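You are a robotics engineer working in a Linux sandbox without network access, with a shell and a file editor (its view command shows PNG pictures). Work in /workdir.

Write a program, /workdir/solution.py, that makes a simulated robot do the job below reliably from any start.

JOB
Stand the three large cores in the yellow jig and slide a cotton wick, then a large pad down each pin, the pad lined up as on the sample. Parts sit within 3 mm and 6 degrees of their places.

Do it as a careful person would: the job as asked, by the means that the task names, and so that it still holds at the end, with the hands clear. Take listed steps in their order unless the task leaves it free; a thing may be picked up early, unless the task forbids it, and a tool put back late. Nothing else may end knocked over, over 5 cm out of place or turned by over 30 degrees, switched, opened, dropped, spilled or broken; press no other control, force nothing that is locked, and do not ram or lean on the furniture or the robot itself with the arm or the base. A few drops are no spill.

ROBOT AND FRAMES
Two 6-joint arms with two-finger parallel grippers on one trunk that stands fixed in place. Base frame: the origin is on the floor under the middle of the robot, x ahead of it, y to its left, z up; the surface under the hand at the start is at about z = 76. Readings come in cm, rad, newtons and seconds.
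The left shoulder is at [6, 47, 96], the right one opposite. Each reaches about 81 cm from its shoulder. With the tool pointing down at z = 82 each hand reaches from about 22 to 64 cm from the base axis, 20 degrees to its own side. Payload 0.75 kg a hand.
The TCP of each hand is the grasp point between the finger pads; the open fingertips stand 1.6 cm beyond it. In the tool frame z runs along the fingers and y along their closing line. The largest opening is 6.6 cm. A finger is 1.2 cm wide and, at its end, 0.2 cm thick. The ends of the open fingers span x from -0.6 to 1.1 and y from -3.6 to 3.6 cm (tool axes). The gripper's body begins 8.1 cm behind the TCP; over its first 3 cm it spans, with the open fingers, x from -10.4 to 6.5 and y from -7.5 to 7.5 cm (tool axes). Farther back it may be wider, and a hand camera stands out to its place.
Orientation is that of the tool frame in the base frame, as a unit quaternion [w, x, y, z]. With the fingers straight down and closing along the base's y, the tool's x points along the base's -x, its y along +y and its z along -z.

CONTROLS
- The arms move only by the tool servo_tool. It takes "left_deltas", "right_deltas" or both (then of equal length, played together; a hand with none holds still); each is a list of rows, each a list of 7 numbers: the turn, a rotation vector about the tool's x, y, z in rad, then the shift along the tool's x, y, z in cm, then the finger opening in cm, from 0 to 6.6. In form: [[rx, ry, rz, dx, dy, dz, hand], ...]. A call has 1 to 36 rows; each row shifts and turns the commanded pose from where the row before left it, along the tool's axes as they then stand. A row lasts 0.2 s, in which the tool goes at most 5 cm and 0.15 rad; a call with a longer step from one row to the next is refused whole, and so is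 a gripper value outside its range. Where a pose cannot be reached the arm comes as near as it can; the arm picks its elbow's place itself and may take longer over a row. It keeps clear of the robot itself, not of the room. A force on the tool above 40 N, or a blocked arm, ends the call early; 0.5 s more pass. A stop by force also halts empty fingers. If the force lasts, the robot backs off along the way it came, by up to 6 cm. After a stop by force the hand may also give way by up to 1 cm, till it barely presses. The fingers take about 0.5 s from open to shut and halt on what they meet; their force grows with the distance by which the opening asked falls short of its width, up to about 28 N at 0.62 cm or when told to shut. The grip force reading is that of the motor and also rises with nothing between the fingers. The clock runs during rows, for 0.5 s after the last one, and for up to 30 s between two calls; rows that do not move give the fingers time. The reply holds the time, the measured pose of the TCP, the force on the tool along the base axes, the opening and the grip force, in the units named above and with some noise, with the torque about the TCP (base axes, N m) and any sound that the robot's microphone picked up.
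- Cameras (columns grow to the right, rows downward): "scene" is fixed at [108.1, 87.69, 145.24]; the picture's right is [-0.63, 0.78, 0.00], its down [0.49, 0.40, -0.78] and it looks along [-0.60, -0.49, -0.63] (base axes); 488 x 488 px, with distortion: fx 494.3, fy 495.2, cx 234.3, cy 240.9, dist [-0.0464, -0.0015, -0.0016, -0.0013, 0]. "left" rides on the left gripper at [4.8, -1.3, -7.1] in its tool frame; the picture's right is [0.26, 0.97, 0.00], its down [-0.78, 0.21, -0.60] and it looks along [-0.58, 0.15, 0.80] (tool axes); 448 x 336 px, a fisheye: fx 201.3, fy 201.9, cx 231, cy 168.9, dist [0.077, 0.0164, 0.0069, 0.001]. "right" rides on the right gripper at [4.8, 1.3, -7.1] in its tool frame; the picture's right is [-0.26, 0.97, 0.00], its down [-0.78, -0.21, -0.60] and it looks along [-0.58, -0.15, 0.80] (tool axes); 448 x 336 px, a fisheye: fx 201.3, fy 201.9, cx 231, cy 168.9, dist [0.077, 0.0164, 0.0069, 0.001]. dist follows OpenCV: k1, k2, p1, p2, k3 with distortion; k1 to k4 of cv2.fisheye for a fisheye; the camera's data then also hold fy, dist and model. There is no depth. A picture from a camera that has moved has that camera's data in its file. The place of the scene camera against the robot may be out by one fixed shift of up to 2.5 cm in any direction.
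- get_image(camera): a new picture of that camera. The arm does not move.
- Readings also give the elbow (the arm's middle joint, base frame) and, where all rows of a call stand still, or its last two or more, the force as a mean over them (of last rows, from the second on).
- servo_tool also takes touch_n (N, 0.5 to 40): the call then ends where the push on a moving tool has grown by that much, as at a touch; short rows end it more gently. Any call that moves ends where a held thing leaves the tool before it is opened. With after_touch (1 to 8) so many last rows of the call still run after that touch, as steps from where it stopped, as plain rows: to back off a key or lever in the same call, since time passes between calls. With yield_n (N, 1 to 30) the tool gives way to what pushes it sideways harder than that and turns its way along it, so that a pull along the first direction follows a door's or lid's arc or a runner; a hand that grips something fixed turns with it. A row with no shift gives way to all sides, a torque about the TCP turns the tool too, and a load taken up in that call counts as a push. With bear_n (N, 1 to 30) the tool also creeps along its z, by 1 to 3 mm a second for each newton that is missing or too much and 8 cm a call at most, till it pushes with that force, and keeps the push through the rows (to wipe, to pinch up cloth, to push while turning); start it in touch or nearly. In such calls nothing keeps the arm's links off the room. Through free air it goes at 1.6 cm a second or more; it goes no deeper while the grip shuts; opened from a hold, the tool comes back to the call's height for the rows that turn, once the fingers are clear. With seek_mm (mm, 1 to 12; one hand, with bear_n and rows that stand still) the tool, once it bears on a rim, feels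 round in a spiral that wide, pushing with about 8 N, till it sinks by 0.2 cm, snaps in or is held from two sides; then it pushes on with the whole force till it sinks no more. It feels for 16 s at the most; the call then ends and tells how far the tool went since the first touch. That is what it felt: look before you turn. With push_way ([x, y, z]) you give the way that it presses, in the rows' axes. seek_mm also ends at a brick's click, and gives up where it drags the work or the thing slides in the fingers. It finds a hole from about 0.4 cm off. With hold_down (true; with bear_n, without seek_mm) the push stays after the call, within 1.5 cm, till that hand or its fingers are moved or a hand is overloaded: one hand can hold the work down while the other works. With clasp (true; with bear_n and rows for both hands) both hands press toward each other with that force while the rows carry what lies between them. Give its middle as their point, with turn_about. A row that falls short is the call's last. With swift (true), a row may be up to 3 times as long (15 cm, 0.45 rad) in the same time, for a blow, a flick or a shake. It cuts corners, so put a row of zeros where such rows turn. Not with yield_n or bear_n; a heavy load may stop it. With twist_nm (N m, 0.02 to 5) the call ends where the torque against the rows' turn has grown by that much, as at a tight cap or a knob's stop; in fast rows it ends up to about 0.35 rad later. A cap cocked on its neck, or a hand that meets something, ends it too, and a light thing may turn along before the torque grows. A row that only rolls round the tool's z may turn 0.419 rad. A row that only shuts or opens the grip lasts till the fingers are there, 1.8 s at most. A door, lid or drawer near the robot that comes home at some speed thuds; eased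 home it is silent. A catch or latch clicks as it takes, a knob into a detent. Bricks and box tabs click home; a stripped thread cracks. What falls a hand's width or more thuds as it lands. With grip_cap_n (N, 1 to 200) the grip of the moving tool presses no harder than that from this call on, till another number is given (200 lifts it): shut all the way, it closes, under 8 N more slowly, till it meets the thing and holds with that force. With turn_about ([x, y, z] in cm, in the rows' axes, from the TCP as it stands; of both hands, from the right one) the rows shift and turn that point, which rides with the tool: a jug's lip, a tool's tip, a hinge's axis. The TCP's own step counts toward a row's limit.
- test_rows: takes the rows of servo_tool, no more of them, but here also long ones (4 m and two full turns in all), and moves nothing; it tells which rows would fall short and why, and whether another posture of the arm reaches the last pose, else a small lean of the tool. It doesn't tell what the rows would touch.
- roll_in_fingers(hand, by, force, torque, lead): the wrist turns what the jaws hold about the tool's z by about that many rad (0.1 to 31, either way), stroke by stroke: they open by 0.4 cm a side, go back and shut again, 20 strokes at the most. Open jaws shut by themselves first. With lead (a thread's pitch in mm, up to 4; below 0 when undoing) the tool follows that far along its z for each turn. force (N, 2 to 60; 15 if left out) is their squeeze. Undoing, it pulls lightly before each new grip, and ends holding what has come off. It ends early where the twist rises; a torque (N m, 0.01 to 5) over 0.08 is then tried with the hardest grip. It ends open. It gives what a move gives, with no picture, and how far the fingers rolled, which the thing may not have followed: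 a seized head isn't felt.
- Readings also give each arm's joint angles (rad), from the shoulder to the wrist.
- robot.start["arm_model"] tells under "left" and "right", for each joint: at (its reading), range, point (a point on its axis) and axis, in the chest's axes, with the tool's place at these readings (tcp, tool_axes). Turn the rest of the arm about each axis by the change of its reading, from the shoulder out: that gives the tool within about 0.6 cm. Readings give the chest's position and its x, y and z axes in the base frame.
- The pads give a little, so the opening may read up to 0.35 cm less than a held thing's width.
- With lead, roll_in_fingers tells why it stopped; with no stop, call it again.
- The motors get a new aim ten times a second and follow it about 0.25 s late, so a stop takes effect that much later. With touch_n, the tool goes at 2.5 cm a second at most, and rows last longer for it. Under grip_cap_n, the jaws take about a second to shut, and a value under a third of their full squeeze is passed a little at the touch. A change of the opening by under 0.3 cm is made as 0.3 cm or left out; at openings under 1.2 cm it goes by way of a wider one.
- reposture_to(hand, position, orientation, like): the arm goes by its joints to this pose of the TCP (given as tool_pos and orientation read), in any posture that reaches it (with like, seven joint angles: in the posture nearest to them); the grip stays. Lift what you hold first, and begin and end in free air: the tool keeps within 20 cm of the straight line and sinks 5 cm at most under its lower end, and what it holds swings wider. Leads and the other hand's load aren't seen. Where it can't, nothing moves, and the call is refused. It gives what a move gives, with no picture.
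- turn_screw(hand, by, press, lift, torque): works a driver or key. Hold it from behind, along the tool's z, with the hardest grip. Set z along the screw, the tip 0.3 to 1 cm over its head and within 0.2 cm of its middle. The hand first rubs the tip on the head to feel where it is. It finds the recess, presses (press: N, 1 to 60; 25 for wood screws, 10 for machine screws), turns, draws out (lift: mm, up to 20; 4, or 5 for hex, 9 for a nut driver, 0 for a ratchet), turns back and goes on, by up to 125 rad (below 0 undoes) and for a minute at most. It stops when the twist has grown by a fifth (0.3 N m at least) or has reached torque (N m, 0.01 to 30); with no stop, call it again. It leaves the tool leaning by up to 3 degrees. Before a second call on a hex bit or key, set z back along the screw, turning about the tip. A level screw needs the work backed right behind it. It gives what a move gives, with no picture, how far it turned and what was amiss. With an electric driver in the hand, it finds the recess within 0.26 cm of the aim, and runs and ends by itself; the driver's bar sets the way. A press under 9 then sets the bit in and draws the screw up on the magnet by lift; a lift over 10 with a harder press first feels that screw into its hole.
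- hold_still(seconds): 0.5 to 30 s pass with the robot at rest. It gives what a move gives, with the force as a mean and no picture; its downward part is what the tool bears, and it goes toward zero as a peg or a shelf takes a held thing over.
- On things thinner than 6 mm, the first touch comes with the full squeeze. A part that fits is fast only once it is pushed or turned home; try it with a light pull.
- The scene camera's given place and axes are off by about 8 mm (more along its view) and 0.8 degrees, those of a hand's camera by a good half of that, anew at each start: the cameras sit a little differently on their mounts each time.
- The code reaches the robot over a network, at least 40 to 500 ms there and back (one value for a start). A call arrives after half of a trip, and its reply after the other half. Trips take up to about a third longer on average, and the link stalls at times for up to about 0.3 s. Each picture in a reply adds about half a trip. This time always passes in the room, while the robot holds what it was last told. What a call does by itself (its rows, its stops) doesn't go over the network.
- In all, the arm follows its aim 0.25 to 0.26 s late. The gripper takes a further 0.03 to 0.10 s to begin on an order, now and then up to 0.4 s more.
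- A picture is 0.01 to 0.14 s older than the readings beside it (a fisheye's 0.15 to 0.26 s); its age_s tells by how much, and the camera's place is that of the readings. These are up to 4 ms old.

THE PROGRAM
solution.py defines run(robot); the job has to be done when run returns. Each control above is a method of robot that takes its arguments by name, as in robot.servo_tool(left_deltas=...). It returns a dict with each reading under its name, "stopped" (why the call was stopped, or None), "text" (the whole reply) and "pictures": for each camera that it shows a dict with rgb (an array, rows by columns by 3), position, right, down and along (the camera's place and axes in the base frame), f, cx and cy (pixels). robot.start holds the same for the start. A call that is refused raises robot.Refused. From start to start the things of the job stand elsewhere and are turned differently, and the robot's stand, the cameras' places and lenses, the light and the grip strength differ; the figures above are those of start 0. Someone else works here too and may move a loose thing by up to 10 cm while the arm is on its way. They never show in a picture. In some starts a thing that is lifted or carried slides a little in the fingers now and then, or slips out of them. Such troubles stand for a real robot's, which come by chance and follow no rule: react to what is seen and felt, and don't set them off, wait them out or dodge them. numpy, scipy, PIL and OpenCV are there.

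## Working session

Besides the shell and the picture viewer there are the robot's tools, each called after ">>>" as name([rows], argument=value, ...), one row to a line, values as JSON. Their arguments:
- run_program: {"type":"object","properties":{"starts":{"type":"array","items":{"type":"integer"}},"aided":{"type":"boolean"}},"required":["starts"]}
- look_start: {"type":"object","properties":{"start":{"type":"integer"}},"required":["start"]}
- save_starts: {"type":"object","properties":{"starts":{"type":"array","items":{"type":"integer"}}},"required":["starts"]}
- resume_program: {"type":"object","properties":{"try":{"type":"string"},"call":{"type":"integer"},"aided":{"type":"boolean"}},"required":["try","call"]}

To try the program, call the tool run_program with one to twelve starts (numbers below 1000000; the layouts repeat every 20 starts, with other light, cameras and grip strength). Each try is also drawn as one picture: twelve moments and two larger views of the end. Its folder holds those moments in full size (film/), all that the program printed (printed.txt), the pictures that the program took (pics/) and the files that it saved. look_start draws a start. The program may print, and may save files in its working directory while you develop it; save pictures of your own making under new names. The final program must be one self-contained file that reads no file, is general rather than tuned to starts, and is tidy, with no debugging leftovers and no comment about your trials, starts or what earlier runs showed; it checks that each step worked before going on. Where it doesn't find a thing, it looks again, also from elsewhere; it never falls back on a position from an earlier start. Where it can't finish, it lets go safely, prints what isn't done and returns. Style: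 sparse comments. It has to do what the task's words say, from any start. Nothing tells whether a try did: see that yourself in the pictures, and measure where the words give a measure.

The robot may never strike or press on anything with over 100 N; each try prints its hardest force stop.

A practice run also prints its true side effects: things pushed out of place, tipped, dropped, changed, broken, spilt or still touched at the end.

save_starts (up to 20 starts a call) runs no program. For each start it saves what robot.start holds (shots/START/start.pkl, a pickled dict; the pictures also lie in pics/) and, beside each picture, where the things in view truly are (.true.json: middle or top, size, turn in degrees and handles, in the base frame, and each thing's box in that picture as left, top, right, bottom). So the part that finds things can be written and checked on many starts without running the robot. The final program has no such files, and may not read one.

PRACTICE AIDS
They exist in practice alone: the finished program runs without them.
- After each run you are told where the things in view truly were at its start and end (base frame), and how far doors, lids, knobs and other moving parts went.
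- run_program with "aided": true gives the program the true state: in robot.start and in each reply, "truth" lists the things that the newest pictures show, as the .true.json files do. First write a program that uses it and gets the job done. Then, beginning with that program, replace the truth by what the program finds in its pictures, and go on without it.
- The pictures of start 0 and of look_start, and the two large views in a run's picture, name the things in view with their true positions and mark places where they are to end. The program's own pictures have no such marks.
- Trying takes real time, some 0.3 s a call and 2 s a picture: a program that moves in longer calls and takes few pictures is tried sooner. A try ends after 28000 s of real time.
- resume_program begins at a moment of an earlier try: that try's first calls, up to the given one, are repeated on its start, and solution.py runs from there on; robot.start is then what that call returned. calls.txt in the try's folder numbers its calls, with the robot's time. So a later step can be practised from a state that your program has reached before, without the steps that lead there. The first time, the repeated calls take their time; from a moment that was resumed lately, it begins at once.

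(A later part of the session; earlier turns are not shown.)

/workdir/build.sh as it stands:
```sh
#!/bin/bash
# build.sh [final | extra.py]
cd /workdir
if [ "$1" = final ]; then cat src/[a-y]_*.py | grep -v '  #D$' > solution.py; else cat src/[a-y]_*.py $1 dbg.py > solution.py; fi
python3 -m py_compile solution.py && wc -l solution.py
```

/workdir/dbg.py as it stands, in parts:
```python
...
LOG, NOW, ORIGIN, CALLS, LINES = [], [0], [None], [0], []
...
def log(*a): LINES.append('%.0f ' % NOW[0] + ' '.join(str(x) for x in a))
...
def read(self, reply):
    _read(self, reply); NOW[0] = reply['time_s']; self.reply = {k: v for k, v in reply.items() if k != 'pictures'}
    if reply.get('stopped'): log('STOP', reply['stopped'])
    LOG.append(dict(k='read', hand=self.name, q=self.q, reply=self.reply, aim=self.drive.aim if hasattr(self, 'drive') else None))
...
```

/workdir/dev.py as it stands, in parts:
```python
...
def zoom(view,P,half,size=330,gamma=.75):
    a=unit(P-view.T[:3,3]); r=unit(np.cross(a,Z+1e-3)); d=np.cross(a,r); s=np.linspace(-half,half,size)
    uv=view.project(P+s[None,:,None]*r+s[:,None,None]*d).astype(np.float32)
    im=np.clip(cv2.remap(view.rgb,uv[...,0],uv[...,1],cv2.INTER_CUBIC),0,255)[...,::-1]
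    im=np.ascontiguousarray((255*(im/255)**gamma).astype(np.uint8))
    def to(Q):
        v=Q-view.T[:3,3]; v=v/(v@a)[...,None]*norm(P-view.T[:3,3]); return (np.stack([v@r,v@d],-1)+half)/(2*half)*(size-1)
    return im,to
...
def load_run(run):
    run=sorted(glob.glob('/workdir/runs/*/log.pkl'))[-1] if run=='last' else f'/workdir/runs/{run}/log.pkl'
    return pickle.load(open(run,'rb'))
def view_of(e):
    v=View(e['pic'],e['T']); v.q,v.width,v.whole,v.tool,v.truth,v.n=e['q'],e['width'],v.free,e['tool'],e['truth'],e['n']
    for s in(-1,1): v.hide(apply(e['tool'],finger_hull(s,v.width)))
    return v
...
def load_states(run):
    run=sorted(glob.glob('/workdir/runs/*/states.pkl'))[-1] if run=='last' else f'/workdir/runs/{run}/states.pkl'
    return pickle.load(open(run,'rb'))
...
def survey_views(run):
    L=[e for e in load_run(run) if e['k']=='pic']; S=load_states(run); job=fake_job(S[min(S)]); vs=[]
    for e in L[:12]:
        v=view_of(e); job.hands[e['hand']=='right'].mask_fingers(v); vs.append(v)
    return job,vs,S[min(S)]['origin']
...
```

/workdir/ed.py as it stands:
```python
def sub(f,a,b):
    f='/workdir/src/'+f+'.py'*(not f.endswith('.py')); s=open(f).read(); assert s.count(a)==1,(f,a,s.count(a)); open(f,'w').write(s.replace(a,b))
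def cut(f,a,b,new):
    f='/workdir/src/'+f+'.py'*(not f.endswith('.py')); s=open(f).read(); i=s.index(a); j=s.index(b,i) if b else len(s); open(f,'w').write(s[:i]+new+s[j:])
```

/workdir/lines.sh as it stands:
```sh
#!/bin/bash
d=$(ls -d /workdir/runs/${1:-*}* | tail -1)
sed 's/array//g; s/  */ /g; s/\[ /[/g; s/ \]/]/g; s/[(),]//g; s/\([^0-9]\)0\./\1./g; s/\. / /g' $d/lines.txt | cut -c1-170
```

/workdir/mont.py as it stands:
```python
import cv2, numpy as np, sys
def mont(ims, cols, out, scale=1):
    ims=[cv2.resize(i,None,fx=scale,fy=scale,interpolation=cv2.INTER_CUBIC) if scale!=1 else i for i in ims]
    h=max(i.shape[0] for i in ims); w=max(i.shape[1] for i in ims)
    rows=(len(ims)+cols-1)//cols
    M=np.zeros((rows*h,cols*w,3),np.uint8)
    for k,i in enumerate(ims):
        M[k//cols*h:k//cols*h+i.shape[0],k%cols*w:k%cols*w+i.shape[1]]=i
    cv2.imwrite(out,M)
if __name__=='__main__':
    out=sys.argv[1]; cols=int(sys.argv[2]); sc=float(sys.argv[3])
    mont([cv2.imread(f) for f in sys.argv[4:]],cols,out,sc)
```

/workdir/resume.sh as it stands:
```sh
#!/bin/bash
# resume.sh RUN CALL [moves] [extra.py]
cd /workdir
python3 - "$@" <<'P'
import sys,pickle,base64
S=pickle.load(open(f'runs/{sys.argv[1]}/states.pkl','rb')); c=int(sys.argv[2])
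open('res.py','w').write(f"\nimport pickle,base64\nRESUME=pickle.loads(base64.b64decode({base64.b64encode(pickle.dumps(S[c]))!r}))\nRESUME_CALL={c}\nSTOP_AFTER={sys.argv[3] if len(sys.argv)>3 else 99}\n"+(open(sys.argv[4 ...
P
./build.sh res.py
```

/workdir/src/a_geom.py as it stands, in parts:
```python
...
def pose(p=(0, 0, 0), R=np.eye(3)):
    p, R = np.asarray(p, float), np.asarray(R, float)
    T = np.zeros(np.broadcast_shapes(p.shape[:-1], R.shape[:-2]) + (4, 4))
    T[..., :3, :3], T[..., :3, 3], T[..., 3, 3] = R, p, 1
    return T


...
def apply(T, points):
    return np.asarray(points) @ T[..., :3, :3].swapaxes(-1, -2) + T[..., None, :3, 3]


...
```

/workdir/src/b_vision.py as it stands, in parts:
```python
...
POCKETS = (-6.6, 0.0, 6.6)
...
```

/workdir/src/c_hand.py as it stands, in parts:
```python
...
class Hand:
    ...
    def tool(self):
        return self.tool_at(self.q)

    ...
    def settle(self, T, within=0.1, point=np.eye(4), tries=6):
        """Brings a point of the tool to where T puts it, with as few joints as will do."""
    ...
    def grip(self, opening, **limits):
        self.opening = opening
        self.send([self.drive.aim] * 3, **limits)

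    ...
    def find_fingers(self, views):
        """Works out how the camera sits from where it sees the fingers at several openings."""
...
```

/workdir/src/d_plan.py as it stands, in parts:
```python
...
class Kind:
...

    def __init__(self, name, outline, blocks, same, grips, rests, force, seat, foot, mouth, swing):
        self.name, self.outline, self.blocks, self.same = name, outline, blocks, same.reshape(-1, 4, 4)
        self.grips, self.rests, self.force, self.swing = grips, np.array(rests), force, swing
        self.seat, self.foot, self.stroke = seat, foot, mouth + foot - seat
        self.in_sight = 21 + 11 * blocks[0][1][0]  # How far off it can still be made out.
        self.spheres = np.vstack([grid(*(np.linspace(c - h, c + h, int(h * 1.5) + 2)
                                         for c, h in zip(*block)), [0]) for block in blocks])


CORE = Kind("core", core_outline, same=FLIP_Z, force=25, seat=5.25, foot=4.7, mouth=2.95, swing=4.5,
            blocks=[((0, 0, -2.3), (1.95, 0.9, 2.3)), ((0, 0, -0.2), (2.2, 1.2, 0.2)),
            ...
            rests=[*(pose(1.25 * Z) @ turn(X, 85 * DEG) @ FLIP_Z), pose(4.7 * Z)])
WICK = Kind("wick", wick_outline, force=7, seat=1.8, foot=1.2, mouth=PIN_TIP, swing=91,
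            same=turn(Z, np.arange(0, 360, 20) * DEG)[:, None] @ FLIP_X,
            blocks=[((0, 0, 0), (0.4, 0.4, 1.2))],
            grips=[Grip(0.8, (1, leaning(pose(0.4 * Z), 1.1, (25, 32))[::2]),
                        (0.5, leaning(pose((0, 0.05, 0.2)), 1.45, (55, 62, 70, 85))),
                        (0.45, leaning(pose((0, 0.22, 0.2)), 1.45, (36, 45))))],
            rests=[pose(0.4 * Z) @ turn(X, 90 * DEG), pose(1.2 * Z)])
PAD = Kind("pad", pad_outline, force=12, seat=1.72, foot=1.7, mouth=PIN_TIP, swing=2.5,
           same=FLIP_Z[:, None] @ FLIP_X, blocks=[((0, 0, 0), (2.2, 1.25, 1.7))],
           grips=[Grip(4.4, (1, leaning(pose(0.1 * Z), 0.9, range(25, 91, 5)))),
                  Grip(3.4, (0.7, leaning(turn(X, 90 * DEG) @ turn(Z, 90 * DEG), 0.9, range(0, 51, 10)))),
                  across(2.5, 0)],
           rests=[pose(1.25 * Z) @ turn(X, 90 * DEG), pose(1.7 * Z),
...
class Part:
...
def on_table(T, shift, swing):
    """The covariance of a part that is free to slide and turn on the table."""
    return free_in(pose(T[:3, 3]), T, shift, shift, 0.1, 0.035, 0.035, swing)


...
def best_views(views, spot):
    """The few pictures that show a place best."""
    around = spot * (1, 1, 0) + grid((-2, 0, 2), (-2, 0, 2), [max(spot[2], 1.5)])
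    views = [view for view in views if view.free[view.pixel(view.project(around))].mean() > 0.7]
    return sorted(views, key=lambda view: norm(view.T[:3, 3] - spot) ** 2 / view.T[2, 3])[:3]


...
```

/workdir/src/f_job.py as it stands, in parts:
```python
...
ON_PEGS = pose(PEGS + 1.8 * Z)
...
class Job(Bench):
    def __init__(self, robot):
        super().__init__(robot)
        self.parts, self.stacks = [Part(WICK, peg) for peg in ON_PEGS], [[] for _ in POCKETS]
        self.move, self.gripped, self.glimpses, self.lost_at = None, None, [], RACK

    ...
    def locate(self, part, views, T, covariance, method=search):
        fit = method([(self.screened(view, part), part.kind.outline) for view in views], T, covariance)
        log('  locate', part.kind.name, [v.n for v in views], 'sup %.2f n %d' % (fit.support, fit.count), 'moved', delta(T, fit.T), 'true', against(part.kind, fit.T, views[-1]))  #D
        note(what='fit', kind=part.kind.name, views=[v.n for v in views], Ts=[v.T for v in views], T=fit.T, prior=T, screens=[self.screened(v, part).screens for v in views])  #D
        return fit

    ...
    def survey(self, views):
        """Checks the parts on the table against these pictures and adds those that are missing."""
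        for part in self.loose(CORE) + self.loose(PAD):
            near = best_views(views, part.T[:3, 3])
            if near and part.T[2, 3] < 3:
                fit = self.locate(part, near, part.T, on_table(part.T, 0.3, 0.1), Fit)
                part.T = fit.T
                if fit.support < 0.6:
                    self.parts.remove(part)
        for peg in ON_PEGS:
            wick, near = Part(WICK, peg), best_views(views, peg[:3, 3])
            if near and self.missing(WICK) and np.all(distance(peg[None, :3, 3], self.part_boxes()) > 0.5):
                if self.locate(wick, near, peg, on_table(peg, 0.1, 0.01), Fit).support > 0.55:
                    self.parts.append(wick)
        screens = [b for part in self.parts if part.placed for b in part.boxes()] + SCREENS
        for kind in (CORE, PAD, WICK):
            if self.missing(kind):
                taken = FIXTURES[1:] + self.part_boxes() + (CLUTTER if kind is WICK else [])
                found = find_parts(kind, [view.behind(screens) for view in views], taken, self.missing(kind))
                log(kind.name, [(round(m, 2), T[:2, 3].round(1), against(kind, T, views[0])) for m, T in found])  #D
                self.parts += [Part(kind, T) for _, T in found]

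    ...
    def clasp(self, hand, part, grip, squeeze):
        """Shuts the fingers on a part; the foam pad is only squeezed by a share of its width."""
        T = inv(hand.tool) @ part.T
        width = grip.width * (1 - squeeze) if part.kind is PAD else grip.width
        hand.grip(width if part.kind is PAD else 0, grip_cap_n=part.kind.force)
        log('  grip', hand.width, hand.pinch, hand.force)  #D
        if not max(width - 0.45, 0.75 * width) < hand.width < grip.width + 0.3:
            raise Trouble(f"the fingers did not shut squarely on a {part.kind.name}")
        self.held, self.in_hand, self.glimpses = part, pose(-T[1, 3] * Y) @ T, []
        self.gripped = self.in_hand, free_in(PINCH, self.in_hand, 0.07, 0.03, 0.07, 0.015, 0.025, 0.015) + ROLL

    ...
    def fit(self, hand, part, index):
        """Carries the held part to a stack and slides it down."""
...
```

```bash
cd /workdir; export OMP_NUM_THREADS=1; ./lines.sh 021_start21 | grep -v settle | awk '$1>=454 && $1<600' | cut -c1-140| head -30; cat > t.py <<'E'
exec(open('dev.py').read())
ims=[]
for run,ns in (('021_start21',(56,64,65,66)),('018_start9',(52,53,54,55))):
    L=load_run(run); P={e['n']:e for e in L if e['k']=='pic'}; S=load_states(run); O=S[min(S)]['origin']
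    for n in ns:
        v=view_of(P[n]); ts=[t for t in v.truth if t['name']=='cotton wick']; t=min(ts,key=lambda t:norm(np.array(t['centre'])-O-v.tool[:3,3]))
        c=np.array(t['centre'])-O; print(run,n,c,t['tilt'],t['yaw'],apply(inv(v.tool),[c]),v.width)
        ims.append(zoom(v,c,2.5,300)[0])
cv2.imwrite('o.png',np.vstack([np.hstack(ims[:4]),np.hstack(ims[4:])]))
E
python3 t.py
```

```text
454 STOP stopped in row 3 right hand: the held thing left the tool; the commanded pose is now the measured one
454 grip .42 8.5 [-2.5 -6.2 -.1]
454 TROUBLE the fingers did not shut squarely on a wick
458 CHECKPOINT 209 cpu 76
458 MOVE wick right [-10.4 -4.5] .8 25d .0 
461 locate wick [65] sup .24 n 50 moved [.19 .05 .02 .3 -.4 -.] true [-4.55 1.73 -1.45] 90 0 57
461 TROUBLE a wick is not where it was
478 locate pad [67 69] sup .98 n 129 moved [-.02 .1 -.03 .9 .3 .3] true [.17 -.11 .01] 90 90 0
478 locate pad [66 68] sup .97 n 172 moved [.1 -.06 -.01 -.5 .1 -.9] true [-.14 .06 .04] 90 89 1
478 locate pad [69 68] sup .84 n 128 moved [-.08 .03 .05 1 .3 .1] true [.07 -.03 -.21] 90 88 0
478 locate wick [67 66 68] sup .27 n 150 moved [-.03 -.15 .03 -1.2 -.7 -.] true [-4.26 5.55 -1.43] 90 1 57
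478 locate wick [67 66 68] sup .25 n 150 moved [.05 -.18 .02 - -1.6 .] true [-4.34 1.98 -1.42] 90 2 57
478 locate wick [69 66 68] sup .19 n 150 moved [.19 -.08 .04 -1.1 -.9 .] true [-4.48 -1.72 -1.44] 90 1 57
478 wick [.89 [-14.8 -2.7] [-.02 .02 .03] 90 89 0]
478 CHECKPOINT 220 cpu 79
478 MOVE wick right [-14.8 -2.7] .8 118d .0 
491 locate wick [70] sup .98 n 50 moved [.05 -.07 .03 .3 .5 -.3] true [-.07 .09 .] 90 89 0
494 locate wick [70 71] sup .63 n 100 moved [.11  .04 .1 .2 -.9] true [-.14 .01 -.01] 90 89 1
502 locate wick [70 71 72] sup .70 n 150 moved [-.03 -.01 -.01   .3] true [-.11 .02 -.] 90 89 1
504 grip .68 24.5 [-.1 -.9 .4]
507 track 73 sup .95 n 21 .68 24.7
507 in hand [.13 - 1.68] [.02 - - .1 -.4 .1] [-.13 -.01 -.05] 90 89 0
507 vantage -3.0 3.0 .81
517 track 74 sup .90 n 20 .68 24.8
517 in hand [.14 -.01 1.68] [.03 -.01 -.01 .2 -.4 .2] [-.17 .02 .11] 1 0 68
517 vantage -3.0 3.0 .67
519 track 75 sup 1.00 n 20 .68 24.7
519 in hand [.14 -.01 1.68] [.04 -.01 -.01 .1 -.2 .1] [-.08 .03 .15] 1 0 67
519 locate core [74 75] sup .97 n 86 moved [.03 -.07 -.07 -.5 .3 .1] true [-.03 .07 .02] 0 1 1
526 track 76 sup 1.00 n 20 .68 24.9
021_start21 56 [-10.5  -8.1   1.8] 0 -90.0 [[ 0.529 -0.071  1.491]] 2.13
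021_start21 64 [-10.5  -4.5   1.8] 0 -90.0 [[ 0.404 -0.017  1.246]] 2.09
021_start21 65 [-14.8  -2.7   0.4] 90 -123.0 [[ 5.223 -0.668  7.872]] 2.13
021_start21 66 [-14.8  -2.7   0.4] 90 -123.0 [[5.068 5.111 8.684]] 6.57
018_start9 52 [-10.5  -8.1   1.8] 0 -90.0 [[ 0.446 -0.021  1.441]] 2.14
018_start9 53 [-10.7  -8.4   5.6] 17 -81.0 [[ 0.705 -0.241  1.65 ]] 0.5
018_start9 54 [-3.3 -0.5 11.9] 18 -92.0 [[ 0.531 -0.306  1.724]] 0.5
018_start9 55 [ 2.6  0.6 11.8] 17 -93.0 [[ 0.584 -0.257  1.621]] 0.5
```

View /workdir/o.png

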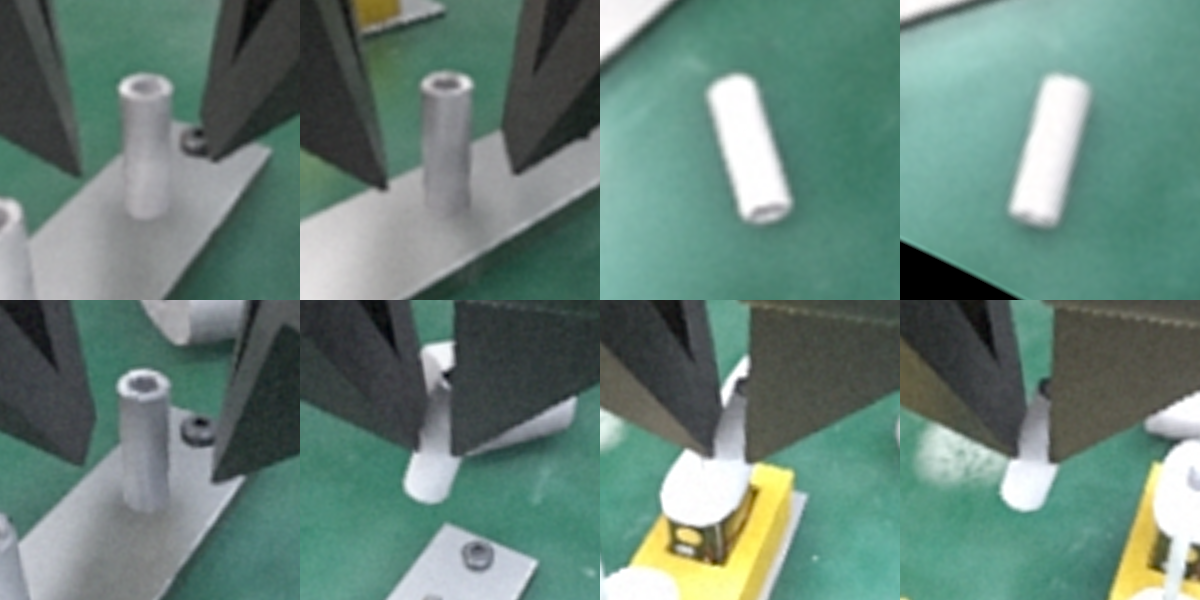

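```bash
cd /workdir; cat > exp9.py <<'E'

def clasp(self, hand, part, grip, squeeze):
    for rep in range(3):
        for asked, cap in ((0.62, 200), (0.55, 200), (0.45, 200), (0.62, 7), (0.5, 7), (0, 3), (0, 7)):
            t = NOW[0]
            hand.grip(asked, grip_cap_n=cap); a = (hand.width, hand.pinch, round(NOW[0] - t, 1))
            hand.grip(asked); b = (hand.width, hand.pinch)
            tr = hand.robot.last.get('truth') or []
            w = min([t for t in tr if t['name'] == 'cotton wick'], key=lambda t: norm(np.array(t['centre']) - ORIGIN[0] - part.T[:3, 3]), default=None)
            log('TEST', asked, cap, a, b, hand.force, w and (w['centre'], w['tilt']))
            hand.grip(2.1)
    raise SystemError
Job.clasp = clasp
E
./resume.sh 021_start21 199 99 exp9.py
```

```text
1785 solution.py
```

>>> resume_program(try="021_start21", call=199, aided=true)

```text
start 21: the program ran to its end; ended at 542 s after 69 calls; force stops 0; side effects: none; picture: runs/022_start21/film.png
truly, at the start (base frame, cm): large core middle [48.2, 27.3, 77.3], turned 113.0 degrees; cotton wick middle [38.0, -2.9, 77.8], turned -90.0 degrees; large pad middle [37.3, 2.4, 77.2], turned 16.0 degrees; large core middle [36.1, 15.8, 77.3], turned 93.0 degrees; cotton wick middle [38.0, -6.5, 77.8], turned -90.0 degrees; large pad middle [59.4, -19.2, 77.2], turned 100.0 degrees; large core middle [36.3, 8.3, 77.3], turned 89.0 degrees; cotton wick middle [38.0, -10.1, 77.8], turned -90.0 degrees; large pad middle [41.3, -24.0, 77.2], turned 1.0 degrees; bench scale tare button middle [57.4, 16.5, 77.9], slid to -0.0 (shut 0.0, open 0.2); batch card middle [61.0, 2.0, 76.1], turned -86.0 degrees
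truly, at the end (base frame, cm): large core middle [48.5, 4.5, 81.2], turned 90.0 degrees; cotton wick middle [48.5, 4.5, 83.1], turned 0.0 degrees; large pad middle [37.3, 2.4, 77.2], turned 16.0 degrees; large core middle [48.5, -2.0, 81.2], turned 91.0 degrees; cotton wick middle [38.0, -6.5, 77.8], turned -98.0 degrees; large pad middle [59.4, -19.2, 77.2], turned 100.0 degrees; large core middle [48.5, -8.6, 81.2], turned 90.0 degrees; cotton wick middle [48.5, -8.6, 83.1], turned 1.0 degrees; large pad middle [41.3, -24.0, 77.2], turned 1.0 degrees; batch card middle [61.0, 2.0, 76.1], turned -86.0 degrees; bench scale tare button middle [57.4, 16.5, 77.9], slid to -0.0 (shut 0.0, open 0.2); ink pad middle [73.5, -10.0, 76.8], turned -90.0 degrees; rubber stamp middle [73.0, 2.0, 79.9], turned -90.0 degrees; vaporiser core middle [62.5, 45.9, 77.2], turned 78.0 degrees; sponge middle [73.0, -24.0, 77.6]; vaporiser core middle [61.3, 55.1, 77.2], turned 97.0 degrees
truly, parts that move: bench scale tare button slides from 0 (shut) to 2 (open) mm: -0 at the start, -0 to -0 on the way, -0 at the end
cut
```

```bash
cd /workdir; ls -t runs | head -2; ./lines.sh 022 | grep -E "TEST|STOP"
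```

```text
022_start21
021_start38
453 TEST .62 200 .72 3.7 1.7 .72 3.6 [-1 -.7 -.4] [38.0 -6.5 77.8] 1
457 TEST .55 200 .72 8.1 1.4 .72 8.2 [-.5 -.1 .6] [38.0 -6.5 77.8] 1
461 TEST .45 200 .72 13.0 1.8 .72 12.9 [-.2 .9 .9] [38.0 -6.4 77.9] 3
466 TEST .62 7 .68 24.6 2.5 .68 25.0 [-1.8 -3.7 .4] [38.0 -6.5 77.8] 1
471 TEST .5 7 .76 5.7 2.0 .76 5.8 [-2.5 -3.2 .8] [38.0 -6.5 77.8] 1
476 TEST 0 3 .76 3.7 2.5 .76 3.6 [-1.5 -2.4 .3] [38.0 -6.5 77.8] 1
481 TEST 0 7 .68 23.6 2.0 .68 23.1 [-1.5 -.9 .3] [38.0 -6.5 77.8] 1
485 TEST .62 200 .76 5.8 1.3 .76 5.6 [-.6 -.7 .4] [38.0 -6.5 77.8] 1
489 TEST .55 200 .72 7.8 1.4 .72 7.9 [-1.2 -1.7 -.4] [38.0 -6.5 77.8] 1
493 TEST .45 200 .68 27.6 1.4 .68 26.8 [-2 -3.3 -.1] [38.0 -6.5 77.8] 1
497 TEST .62 7 .68 23.2 2.3 .68 23.6 [-1 -1.2 .] [38.0 -6.5 77.8] 1
502 TEST .5 7 .68 22.0 1.8 .68 22.2 [-1.4 -1.4 1.] [38.0 -6.5 77.8] 1
506 TEST 0 3 .72 4.2 2.0 .72 4.4 [-2.1 -3.6 -.4] [38.0 -6.5 77.8] 1
511 TEST 0 7 .68 15.7 2.2 .68 15.7 [2.4 4.9 .5] [38.0 -6.5 77.8] 1
515 TEST .62 200 .72 4.8 1.2 .72 4.5 [-.5 -1.2 .1] [38.0 -6.5 77.8] 1
519 TEST .55 200 .65 26.7 1.6 .65 26.8 [-.5 -1.5 .3] [38.0 -6.5 77.8] 1
523 TEST .45 200 .65 27.8 1.4 .65 28.0 [-2 -1.1 .3] [38.0 -6.5 77.8] 1
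527 TEST .62 7 .68 23.3 1.8 .68 23.3 [-1.3 -.8 1.5] [38.0 -6.5 77.8] 2
531 TEST .5 7 .72 5.7 2.0 .72 5.1 [-1.5 -3.9 -.6] [38.0 -6.5 77.8] 1
536 TEST 0 3 .72 3.1 2.0 .72 2.8 [1.9 4.7 2.2] [38.0 -6.5 77.8] 1
541 TEST 0 7 .65 26.1 2.1 .65 26.3 [.8 -.2 -.3] [38.0 -6.5 77.8] 0
```

```bash
cd /workdir; cat > exp9.py <<'E'

def clasp(self, hand, part, grip, squeeze):
    base = hand.tool
    for rep, off in enumerate((0, 0.15, -0.15, 0.25, -0.25, 0, 0.1, -0.1, 0.2, -0.2, 0, 0)):
        hand.settle(base @ pose(off * Y), 0.05, tries=3)
        y = (inv(hand.tool) @ part.T)[1, 3]
        out = []
        for cap in (3, (5, 7, 9, 12)[rep % 4]):
            hand.grip(0, grip_cap_n=cap); out.append((cap, hand.width, hand.pinch))
        tr = hand.robot.last.get('truth') or []
        w = min([t for t in tr if t['name'] == 'cotton wick'], key=lambda t: norm(np.array(t['centre']) - ORIGIN[0] - part.T[:3, 3]), default=None)
        log('TEST', round(y, 2), out, hand.force, w and (w['centre'], w['tilt']))
        hand.grip(2.1)
    raise SystemError
Job.clasp = clasp
E
./resume.sh 021_start21 199 99 exp9.py
```

```text
1787 solution.py
```

>>> resume_program(try="021_start21", call=199, aided=true)

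```text
start 21: the program ran to its end; ended at 556 s after 76 calls; force stops 0; side effects: none; picture: runs/023_start21/film.png
truly, at the start (base frame, cm): large core middle [48.2, 27.3, 77.3], turned 113.0 degrees; cotton wick middle [38.0, -2.9, 77.8], turned -90.0 degrees; large pad middle [37.3, 2.4, 77.2], turned 16.0 degrees; large core middle [36.1, 15.8, 77.3], turned 93.0 degrees; cotton wick middle [38.0, -6.5, 77.8], turned -90.0 degrees; large pad middle [59.4, -19.2, 77.2], turned 100.0 degrees; large core middle [36.3, 8.3, 77.3], turned 89.0 degrees; cotton wick middle [38.0, -10.1, 77.8], turned -90.0 degrees; large pad middle [41.3, -24.0, 77.2], turned 1.0 degrees; bench scale tare button middle [57.4, 16.5, 77.9], slid to -0.0 (shut 0.0, open 0.2); batch card middle [61.0, 2.0, 76.1], turned -86.0 degrees
truly, at the end (base frame, cm): large core middle [48.5, 4.5, 81.2], turned 90.0 degrees; cotton wick middle [48.5, 4.5, 83.1], turned 0.0 degrees; large pad middle [37.3, 2.4, 77.2], turned 16.0 degrees; large core middle [48.5, -2.0, 81.2], turned 91.0 degrees; cotton wick middle [38.0, -6.5, 77.8], turned -98.0 degrees; large pad middle [59.4, -19.2, 77.2], turned 100.0 degrees; large core middle [48.5, -8.6, 81.2], turned 90.0 degrees; cotton wick middle [48.5, -8.6, 83.1], turned 1.0 degrees; large pad middle [41.3, -24.0, 77.2], turned 1.0 degrees; batch card middle [61.0, 2.0, 76.1], turned -86.0 degrees; bench scale tare button middle [57.4, 16.5, 77.9], slid to -0.0 (shut 0.0, open 0.2); ink pad middle [73.5, -10.0, 76.8], turned -90.0 degrees; rubber stamp middle [73.0, 2.0, 79.9], turned -90.0 degrees; vaporiser core middle [62.5, 45.9, 77.2], turned 78.0 degrees; sponge middle [73.0, -24.0, 77.6]; vaporiser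 core middle [61.3, 55.1, 77.2], turned 97.0 degrees
truly, parts that move: bench scale tare button slides from 0 (shut) to 2 (open) mm: -0 at the start, -0 to -0 on the way, -0 at the end
cut
```

```bash
cd /workdir; ./lines.sh 023 | grep -E "TEST|STOP"
```

```text
455 TEST -.01 [3 .72 4.5 5 .72 4.0] [-1.5 -2.4 .2] [38.0 -6.5 77.8] 0
463 TEST -.23 [3 .76 2.3 7 .68 25.2] [-4.1 -6.1 1.4] [38.1 -6.5 77.9] 3
473 TEST .1 [3 .72 4.8 9 .72 9.7] [-1.8 -2.4 .1] [38.0 -6.5 77.9] 0
482 TEST -.34 [3 .8 3.7 12 .68 23.1] [1 1.9 1.1] [38.0 -6.5 77.8] 2
491 TEST .21 [3 .68 22.9 5 .68 22.4] [.3 -1 .2] [38.0 -6.5 77.8] 1
500 TEST -.06 [3 .68 25.4 7 .68 24.6] [-.8 -.3 .] [38.0 -6.5 77.8] 1
509 TEST -.27 [3 .72 5.1 9 .65 26.1] [-1.1 -.1 2.] [38.0 -6.5 77.8] 1
519 TEST .13 [3 .72 5.8 12 .68 12.8] [1.3 3.9 .4] [38.0 -6.5 78.0] 1
527 TEST -.34 [3 .8 3.3 5 .8 3.5] [-5.8 -8.8 1.4] [38.1 -6.4 77.8] 5
536 TEST .17 [3 .72 4.4 7 .72 4.6] [2.9 3.6 .3] [38.0 -6.5 77.9] 0
545 TEST -.12 [3 .72 2.6 9 .65 26.7] [2.3 5.2 -.6] [38.0 -6.5 77.8] 0
554 TEST .15 [3 .65 27.6 12 .65 26.9] [-1 -1.7 .3] [38.0 -6.5 77.9] 0
```

```bash
cd /workdir; cat > e1.py <<'E'
from ed import *
sub('d_plan','rests, force, seat,','rests, forces, seat,')
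sub('d_plan','self.grips, self.rests, self.force, self.swing = grips, np.array(rests), force, swing','self.grips, self.rests, self.forces, self.swing = grips, np.array(rests), forces, swing')
sub('d_plan','force=25,','forces=[25],')
sub('d_plan','force=7,','forces=[3, 8],')
sub('d_plan','force=12,','forces=[12],')
sub('f_job','''        hand.grip(width if part.kind is PAD else 0, grip_cap_n=part.kind.force)
''','''        for force in part.kind.forces:
            hand.grip(width if part.kind is PAD else 0, grip_cap_n=force)
''')
E
python3 e1.py; for s in 36 38; do ./lines.sh 021_start$s | grep -v settle | grep -B14 -A12 "TROUBLE" | cut -c1-130; echo; done; ./lines.sh 021_start23 | grep -B24 -A16 "TROUBLE" | cut -c1-130
```

```text
602 locate pad [82 83] sup .98 n 146 moved [-.05 -.08 -.01 .7 -1.3 -.3] true [.05 .04 -.1] 90 90 0
611 locate pad [82 83 84] sup .96 n 213 moved [.02  -.01 - -.2 -.2] true [.03 .04 -.09] 90 90 0
613 grip 3.44 4.7 [1.7 1.6 .]
621 track 85 sup .81 n 52 3.37 3.0
621 in hand [.2 .02 .96] [.01 .02 .03 -6.4 1.3 2.5] [.03 .02 -.06] 90 88 0
630 locate pad [86] sup .93 n 74 moved [.05 .02 .05 .4 -3.4 .6] true [.05 -.02 -.1] 90 90 -1
630 CHECKPOINT 268 cpu 95
630 MOVE pad left [-9.9 6.] 4.4 40t 6.6 
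643 locate pad [87] sup .91 n 85 moved [.06  .03 -.1 -1.3 -.4] true [-.02 -.02 -.13] 90 90 0
646 locate pad [87 88] sup .89 n 171 moved [.09 -.01 .03 - -1.7 -.5] true [-.04 -.01 -.13] 90 90 0
651 locate pad [87 88 89] sup .90 n 251 moved [ -.07 -.03 -.4 .1 -.2] true [-.04 .06 -.1] 90 90 0
654 grip 3.4 3.0 [2 -1.9 .6]
656 STOP stopped in row 4 left hand: the held thing left the tool; the commanded pose is now the measured one
660 still holds .0 sup .39
660 TROUBLE the pad has left the fingers
660 still holds .0 sup .38
681 locate pad [92 93] sup .98 n 142 moved [.01 .14 .03 .7 -.3 .1] true [-.07 -.13 -.14] 90 89 0
681 pad [.97 [-9.2 6.3] [-.03 -.06 -.13] 90 89 0]
681 CHECKPOINT 292 cpu 102
681 MOVE pad left [-9.2 6.3] 4.4 120t 6.6 
694 locate pad [96] sup 1.00 n 64 moved [-.02  -.02 1.3 .5 .] true [-.02 -.06 -.11] 90 88 0
697 locate pad [96 97] sup .92 n 122 moved [.01 .02 .02 .6 -.1 .2] true [-.04 -.08 -.15] 90 89 -1
706 locate pad [96 97 98] sup .89 n 180 moved [- - - .1 -.1 -.3] true [-.04 -.08 -.15] 90 89 0
708 grip 3.33 5.3 [ -1 .5]
710 STOP stopped in row 1 left hand: the held thing left the tool; the commanded pose is now the measured one
714 track 99 sup .95 n 40 3.29 3.4
714 in hand [.35 -.01 .86] [.03 -.01 -.04 2.3 -.3 1.1] [.01 -.07 -.18] 90 88 0

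682 grip 2.06 23.9 [5.6 7.6 3.5]
685 turned [.02 - .19 .1 -.4 .1] [-2.3 -1.9 -2.1] 2.03 23.4
689 locate pad [94] sup .89 n 81 moved [.01 -.02 .04 -.6 .4 .1] true [-.01 .12 -.01] 180 1 2
689 misfit [.02 .04 .74 .1]
689 CHECKPOINT 283 cpu 147
689 MOVE pad right [-4.5 -2.9] 3.4 90d [-13 6.] 
700 locate pad [95] sup .91 n 58 moved [-.06 .05 .05 .3 .2 .9] true [.04 .03 -.11] 90 90 0
700 locate pad [95] sup .00 n 0 moved [- -   - -.] true [-.01 .06 .04] 90 90 0
703 locate pad [95 96] sup .84 n 114 moved [-.06 .02 .07 .6 .3 .8] true [.03 .05 -.13] 90 90 0
706 locate pad [95 96 97] sup .81 n 166 moved [- - - .4 -.2 -.] true [.03 .06 -.13] 90 90 0
710 STOP stopped in row 3 right hand: the held thing left the tool; the commanded pose is now the measured one
710 grip 2.55 .0 [-.4 -.7 -.8]
712 STOP stopped in row 6 right hand: the held thing left the tool; the commanded pose is now the measured one
727 still holds .0 sup .11
727 TROUBLE the pad has left the fingers
727 still holds .0 sup .11
754 locate pad [100] sup .00 n 0 moved [- -   - -.] true [-.01 .06 .04] 90 90 0
754 pad [.97 [-4.6 -2.7] [-.06 -.07 -.05] 90 90 0]
799 locate pad [111 109 104] sup .96 n 223 moved [-.02 -.12 -.02 .2 -1.1 .4] true [-.04 .05 -.02] 90 89 0
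799 pad [.89 [8.4 -13.1] [.03 .07 -.04] 90 90 1]
799 CHECKPOINT 325 cpu 177
799 MOVE pad right [-4.7 -2.8] 3.4 90d [-13 6.] 
816 locate pad [112] sup .87 n 62 moved [-.11 .06 .09 -.2 .5 -.2] true [.06 -.01 -.12] 90 89 0
819 locate pad [112 113] sup .93 n 124 moved [-.16 .06 .16 - 1.3 -.2] true [.12 -.01 -.19] 90 90 0
822 locate pad [112 113 114] sup .94 n 180 moved [.01 -.01 -.02  .2 .3] true [.11 -  -.17] 90 90 0
825 grip 2.55 4.5 [-.6 -1.8 -.5]
826 STOP stopped in row 1 right hand: the held thing left the tool; the commanded pose is now the measured one

613 locate pad [95 96] sup .84 n 116 moved [.04 -.03 .01 -.5 .6 -.] true [-.04 -.01 .12] 180 1 0
616 settle [.15 -.02 -.01 .01  -.01]
618 settle [.03 -.05 -.01 -.01 .01 .]
618 locate pad [95 96 97] sup .81 n 171 moved [.02 - - -.3 -.2 -.5] true [-.06 -  .12] 180 1 1
621 STOP stopped in row 3 right hand: the held thing left the tool; the commanded pose is now the measured one
621 grip 2.08 30.2 [2.9 2.8 .8]
623 settle [-.03 .03 .11 -.01  -.]
624 settle [.02 .02 .08 -.01 .01 -.02]
626 settle [.07 .05 -.02 - .02 -.01]
627 settle [.09 .06 -.02 -.01 .02 -.02]
629 turned [.12  .29 -.4 - -.7] [-3.7 -3 -2.9] 2.08 30.0
637 locate pad [99] sup .70 n 81 moved [.07 -.18 .01 - .5 -2.3] true [-.07 .18 .02] 180 1 0
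637 locate pad [99] sup .70 n 82 moved [.07 -.17 -.02 -.2 .5 -31.5] true [-.07 .17 .05] 180 1 0
637 locate pad [99] sup .74 n 81 moved [.06 -.23 .05 -.3 .6 26.7] true [-.06 .23 -.02] 180 1 1
637 locate pad [99] sup .37 n 75 moved [.12 -.01 -.1 .3 .9 -2.8] true [-.12 .01 .13] 180 1 -59
637 locate pad [99] sup .49 n 73 moved [.12 -.03 -.12 -.1 .4 17.5] true [-.12 .03 .15] 180 0 41
637 locate pad [99] sup .19 n 77 moved [.18 -.02 -.1 .2 -.3 17.1] true [-.18 .02 .13] 180 0 71
637 locate pad [99] sup .37 n 83 moved [.03 .04 .11 -.8 -1.8 1.] true [-.03 -.04 -2.98] 180 2 -3
637 locate pad [99] sup .30 n 86 moved [.01 .12 -.13 -.1 1.3 -19.8] true [-.01 -.12 -2.74] 180 1 -12
637 locate pad [99] sup .36 n 83 moved [.36 -.04 .16 .5 .5 8.1] true [-.36 .04 -3.03] 180 1 20
637 locate pad [99] sup .31 n 86 moved [.22 -.07 -.41 .5 .5 .1] true [-.22 .07 -2.46] 180 1 -62
637 locate pad [99] sup .35 n 86 moved [.15 -.04 -.04  1.4 9.9] true [-.15 .04 -2.83] 180 1 48
637 locate pad [99] sup .36 n 85 moved [.33 -.05 -.17 -.4 1.4 .4] true [-.33 .05 -2.7] 180 1 88
637 misfit [.23 .05 .63 3.32]
637 TROUBLE a pad does not sit right yet
637 CHECKPOINT 288 cpu 102
637 MOVE pad right [.1 -.2] 2.5 30t .0 ADJUST
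650 locate pad [100] sup .88 n 82 moved [.03 .11 .06 .1 -.1 2.5] true [-.1  .11 -.08] 180 0 -1
652 locate pad [100 101] sup .77 n 164 moved [.01 .18 -.11 -.4 1.2 .9] true [-.07 .05 .09] 180 2 0
656 settle [-.11 -.06 .05  - .01]
657 settle [.1 -.05 -.05 -.02 - .02]
659 settle [.01 -.05 -.04 -.03 - .02]
659 locate pad [100 101 102] sup .76 n 183 moved [-.02 .05 -.07 .9 .8 .5] true [-.05 -  .16] 180 2 0
661 STOP stopped in row 3 right hand: the held thing left the tool; the commanded pose is now the measured one
661 grip 2.1 30.8 [2.3 1.8 -1.]
663 settle [.04 .06 .05 -.02 - .01]
664 settle [-.03  .01 -.02 - .01]
664 turned [-.03  -.05  -.3 .2] [-5.8 -4 -1.6] 2.1 30.5
669 locate pad [103] sup .89 n 80 moved [.11 .06 -.14 -.1 1 2.1] true [-.11 -.06 .17] 180 1 0
669 misfit [.13 -.14 1 2.12]
669 CHECKPOINT 303 cpu 104
```

```bash
cd /workdir; export OMP_NUM_THREADS=1; cat > e1.py <<'E'
from ed import *
sub('f_job','''                if fit.support < 0.6:
                    self.parts.remove(part)''','''                if fit.count > 25 and fit.support < 0.6:
                    self.parts.remove(part)''')
E
python3 e1.py; cat > t13.py <<'E'
exec(open('dev.py').read())
for d in sorted(glob.glob('runs/01[7-9]*')+glob.glob('runs/02[01]*')):
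    b=os.path.basename(d)
    try: job,vs,O=survey_views(b)
    except Exception as e: continue
    sup=[]
    job.parts=[p for p in job.parts if p.kind is not WICK]
    for peg in ON_PEGS:
        near=best_views(vs,peg[:3,3]); sup.append(round(job.locate(Part(WICK,peg),near,peg,on_table(peg,0.1,0.01),Fit).support,2))
    fs=[]
    for h,v in zip(job.hands,(vs[:4],vs[6:10])): fs.append(round(copy.copy(h).find_fingers(v).support,2))
    print(b,sup,'fingers',fs,'sightings',[len(h.sightings) for h in job.hands])
E
python3 t13.py
```

```text
017_start0 [np.float64(0.78), np.float64(0.91), np.float64(0.95)] fingers [np.float64(0.9), np.float64(0.9)] sightings [6, 6]
017_start1 [np.float64(0.6), np.float64(0.85), np.float64(0.87)] fingers [np.float64(0.88), np.float64(0.93)] sightings [6, 6]
017_start2 [np.float64(0.77), np.float64(0.95), np.float64(0.93)] fingers [np.float64(0.86), np.float64(0.84)] sightings [6, 6]
017_start4 [np.float64(0.65), np.float64(0.8), np.float64(0.83)] fingers [np.float64(0.91), np.float64(0.92)] sightings [6, 6]
017_start5 [np.float64(0.89), np.float64(0.85), np.float64(0.93)] fingers [np.float64(0.94), np.float64(0.94)] sightings [6, 6]
017_start6 [np.float64(0.78), np.float64(0.86), np.float64(0.95)] fingers [np.float64(0.92), np.float64(0.94)] sightings [6, 6]
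018_start11 [np.float64(0.79), np.float64(0.9), np.float64(0.85)] fingers [np.float64(0.92), np.float64(0.96)] sightings [6, 6]
018_start13 [np.float64(0.82), np.float64(0.82), np.float64(0.93)] fingers [np.float64(0.87), np.float64(0.94)] sightings [6, 6]
018_start17 [np.float64(0.76), np.float64(0.88), np.float64(0.87)] fingers [np.float64(0.92), np.float64(0.94)] sightings [6, 6]
018_start7 [np.float64(0.79), np.float64(0.84), np.float64(0.93)] fingers [np.float64(0.88), np.float64(0.94)] sightings [6, 6]
018_start9 [np.float64(0.78), np.float64(0.76), np.float64(0.94)] fingers [np.float64(0.88), np.float64(0.97)] sightings [6, 6]
019_start15 [np.float64(0.83), np.float64(0.71), np.float64(0.89)] fingers [np.float64(0.95), np.float64(0.95)] sightings [6, 6]
019_start9 [np.float64(0.76), np.float64(0.87), np.float64(0.92)] fingers [np.float64(0.88), np.float64(0.95)] sightings [6, 6]
020_start11 [np.float64(0.73), np.float64(0.91), np.float64(0.79)] fingers [np.float64(0.93), np.float64(0.92)] sightings [6, 6]
020_start12 [np.float64(0.81), np.float64(0.72), np.float64(0.88)] fingers [np.float64(0.9), np.float64(0.98)] sightings [6, 6]
020_start14 [np.float64(0.76), np.float64(0.86), np.float64(0.77)] fingers [np.float64(0.87), np.float64(0.9)] sightings [6, 6]
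020_start19 [np.float64(0.81), np.float64(0.81), np.float64(0.85)] fingers [np.float64(0.92), np.float64(0.89)] sightings [6, 6]
021_start21 [np.float64(0.63), np.float64(0.85), np.float64(0.93)] fingers [np.float64(0.92), np.float64(0.91)] sightings [6, 6]
021_start23 [np.float64(0.55), np.float64(0.65), np.float64(0.9)] fingers [np.float64(0.92), np.float64(0.96)] sightings [6, 6]
021_start24 [np.float64(0.73), np.float64(0.8), np.float64(0.95)] fingers [np.float64(0.9), np.float64(0.97)] sightings [6, 6]
021_start28 [np.float64(0.9), np.float64(0.92), np.float64(0.89)] fingers [np.float64(0.94), np.float64(0.95)] sightings [6, 6]
021_start30 [np.float64(0.76), np.float64(0.91), np.float64(0.8)] fingers [np.float64(0.91), np.float64(0.95)] sightings [6, 6]
021_start34 [np.float64(0.83), np.float64(0.69), np.float64(0.85)] fingers [np.float64(0.84), np.float64(0.92)] sightings [6, 6]
021_start36 [np.float64(0.65), np.float64(0.77), np.float64(0.79)] fingers [np.float64(0.93), np.float64(0.9)] sightings [6, 6]
021_start38 [np.float64(0.79), np.float64(0.71), np.float64(0.85)] fingers [np.float64(0.87), np.float64(0.93)] sightings [6, 6]
```

```bash
cd /workdir; export OMP_NUM_THREADS=1; cat > e1.py <<'E'
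from ed import *
sub('f_job','''        self.parts, self.stacks = [Part(WICK, peg) for peg in ON_PEGS], [[] for _ in POCKETS]
''','''        self.stacks = [[] for _ in POCKETS]
''')
sub('f_job','on_table(peg, 0.1, 0.01), Fit).support > 0.55','on_table(peg, 0.1, 0.01), Fit).support > 0.5')
E
python3 e1.py; ./build.sh
```

```text
1768 solution.py
```

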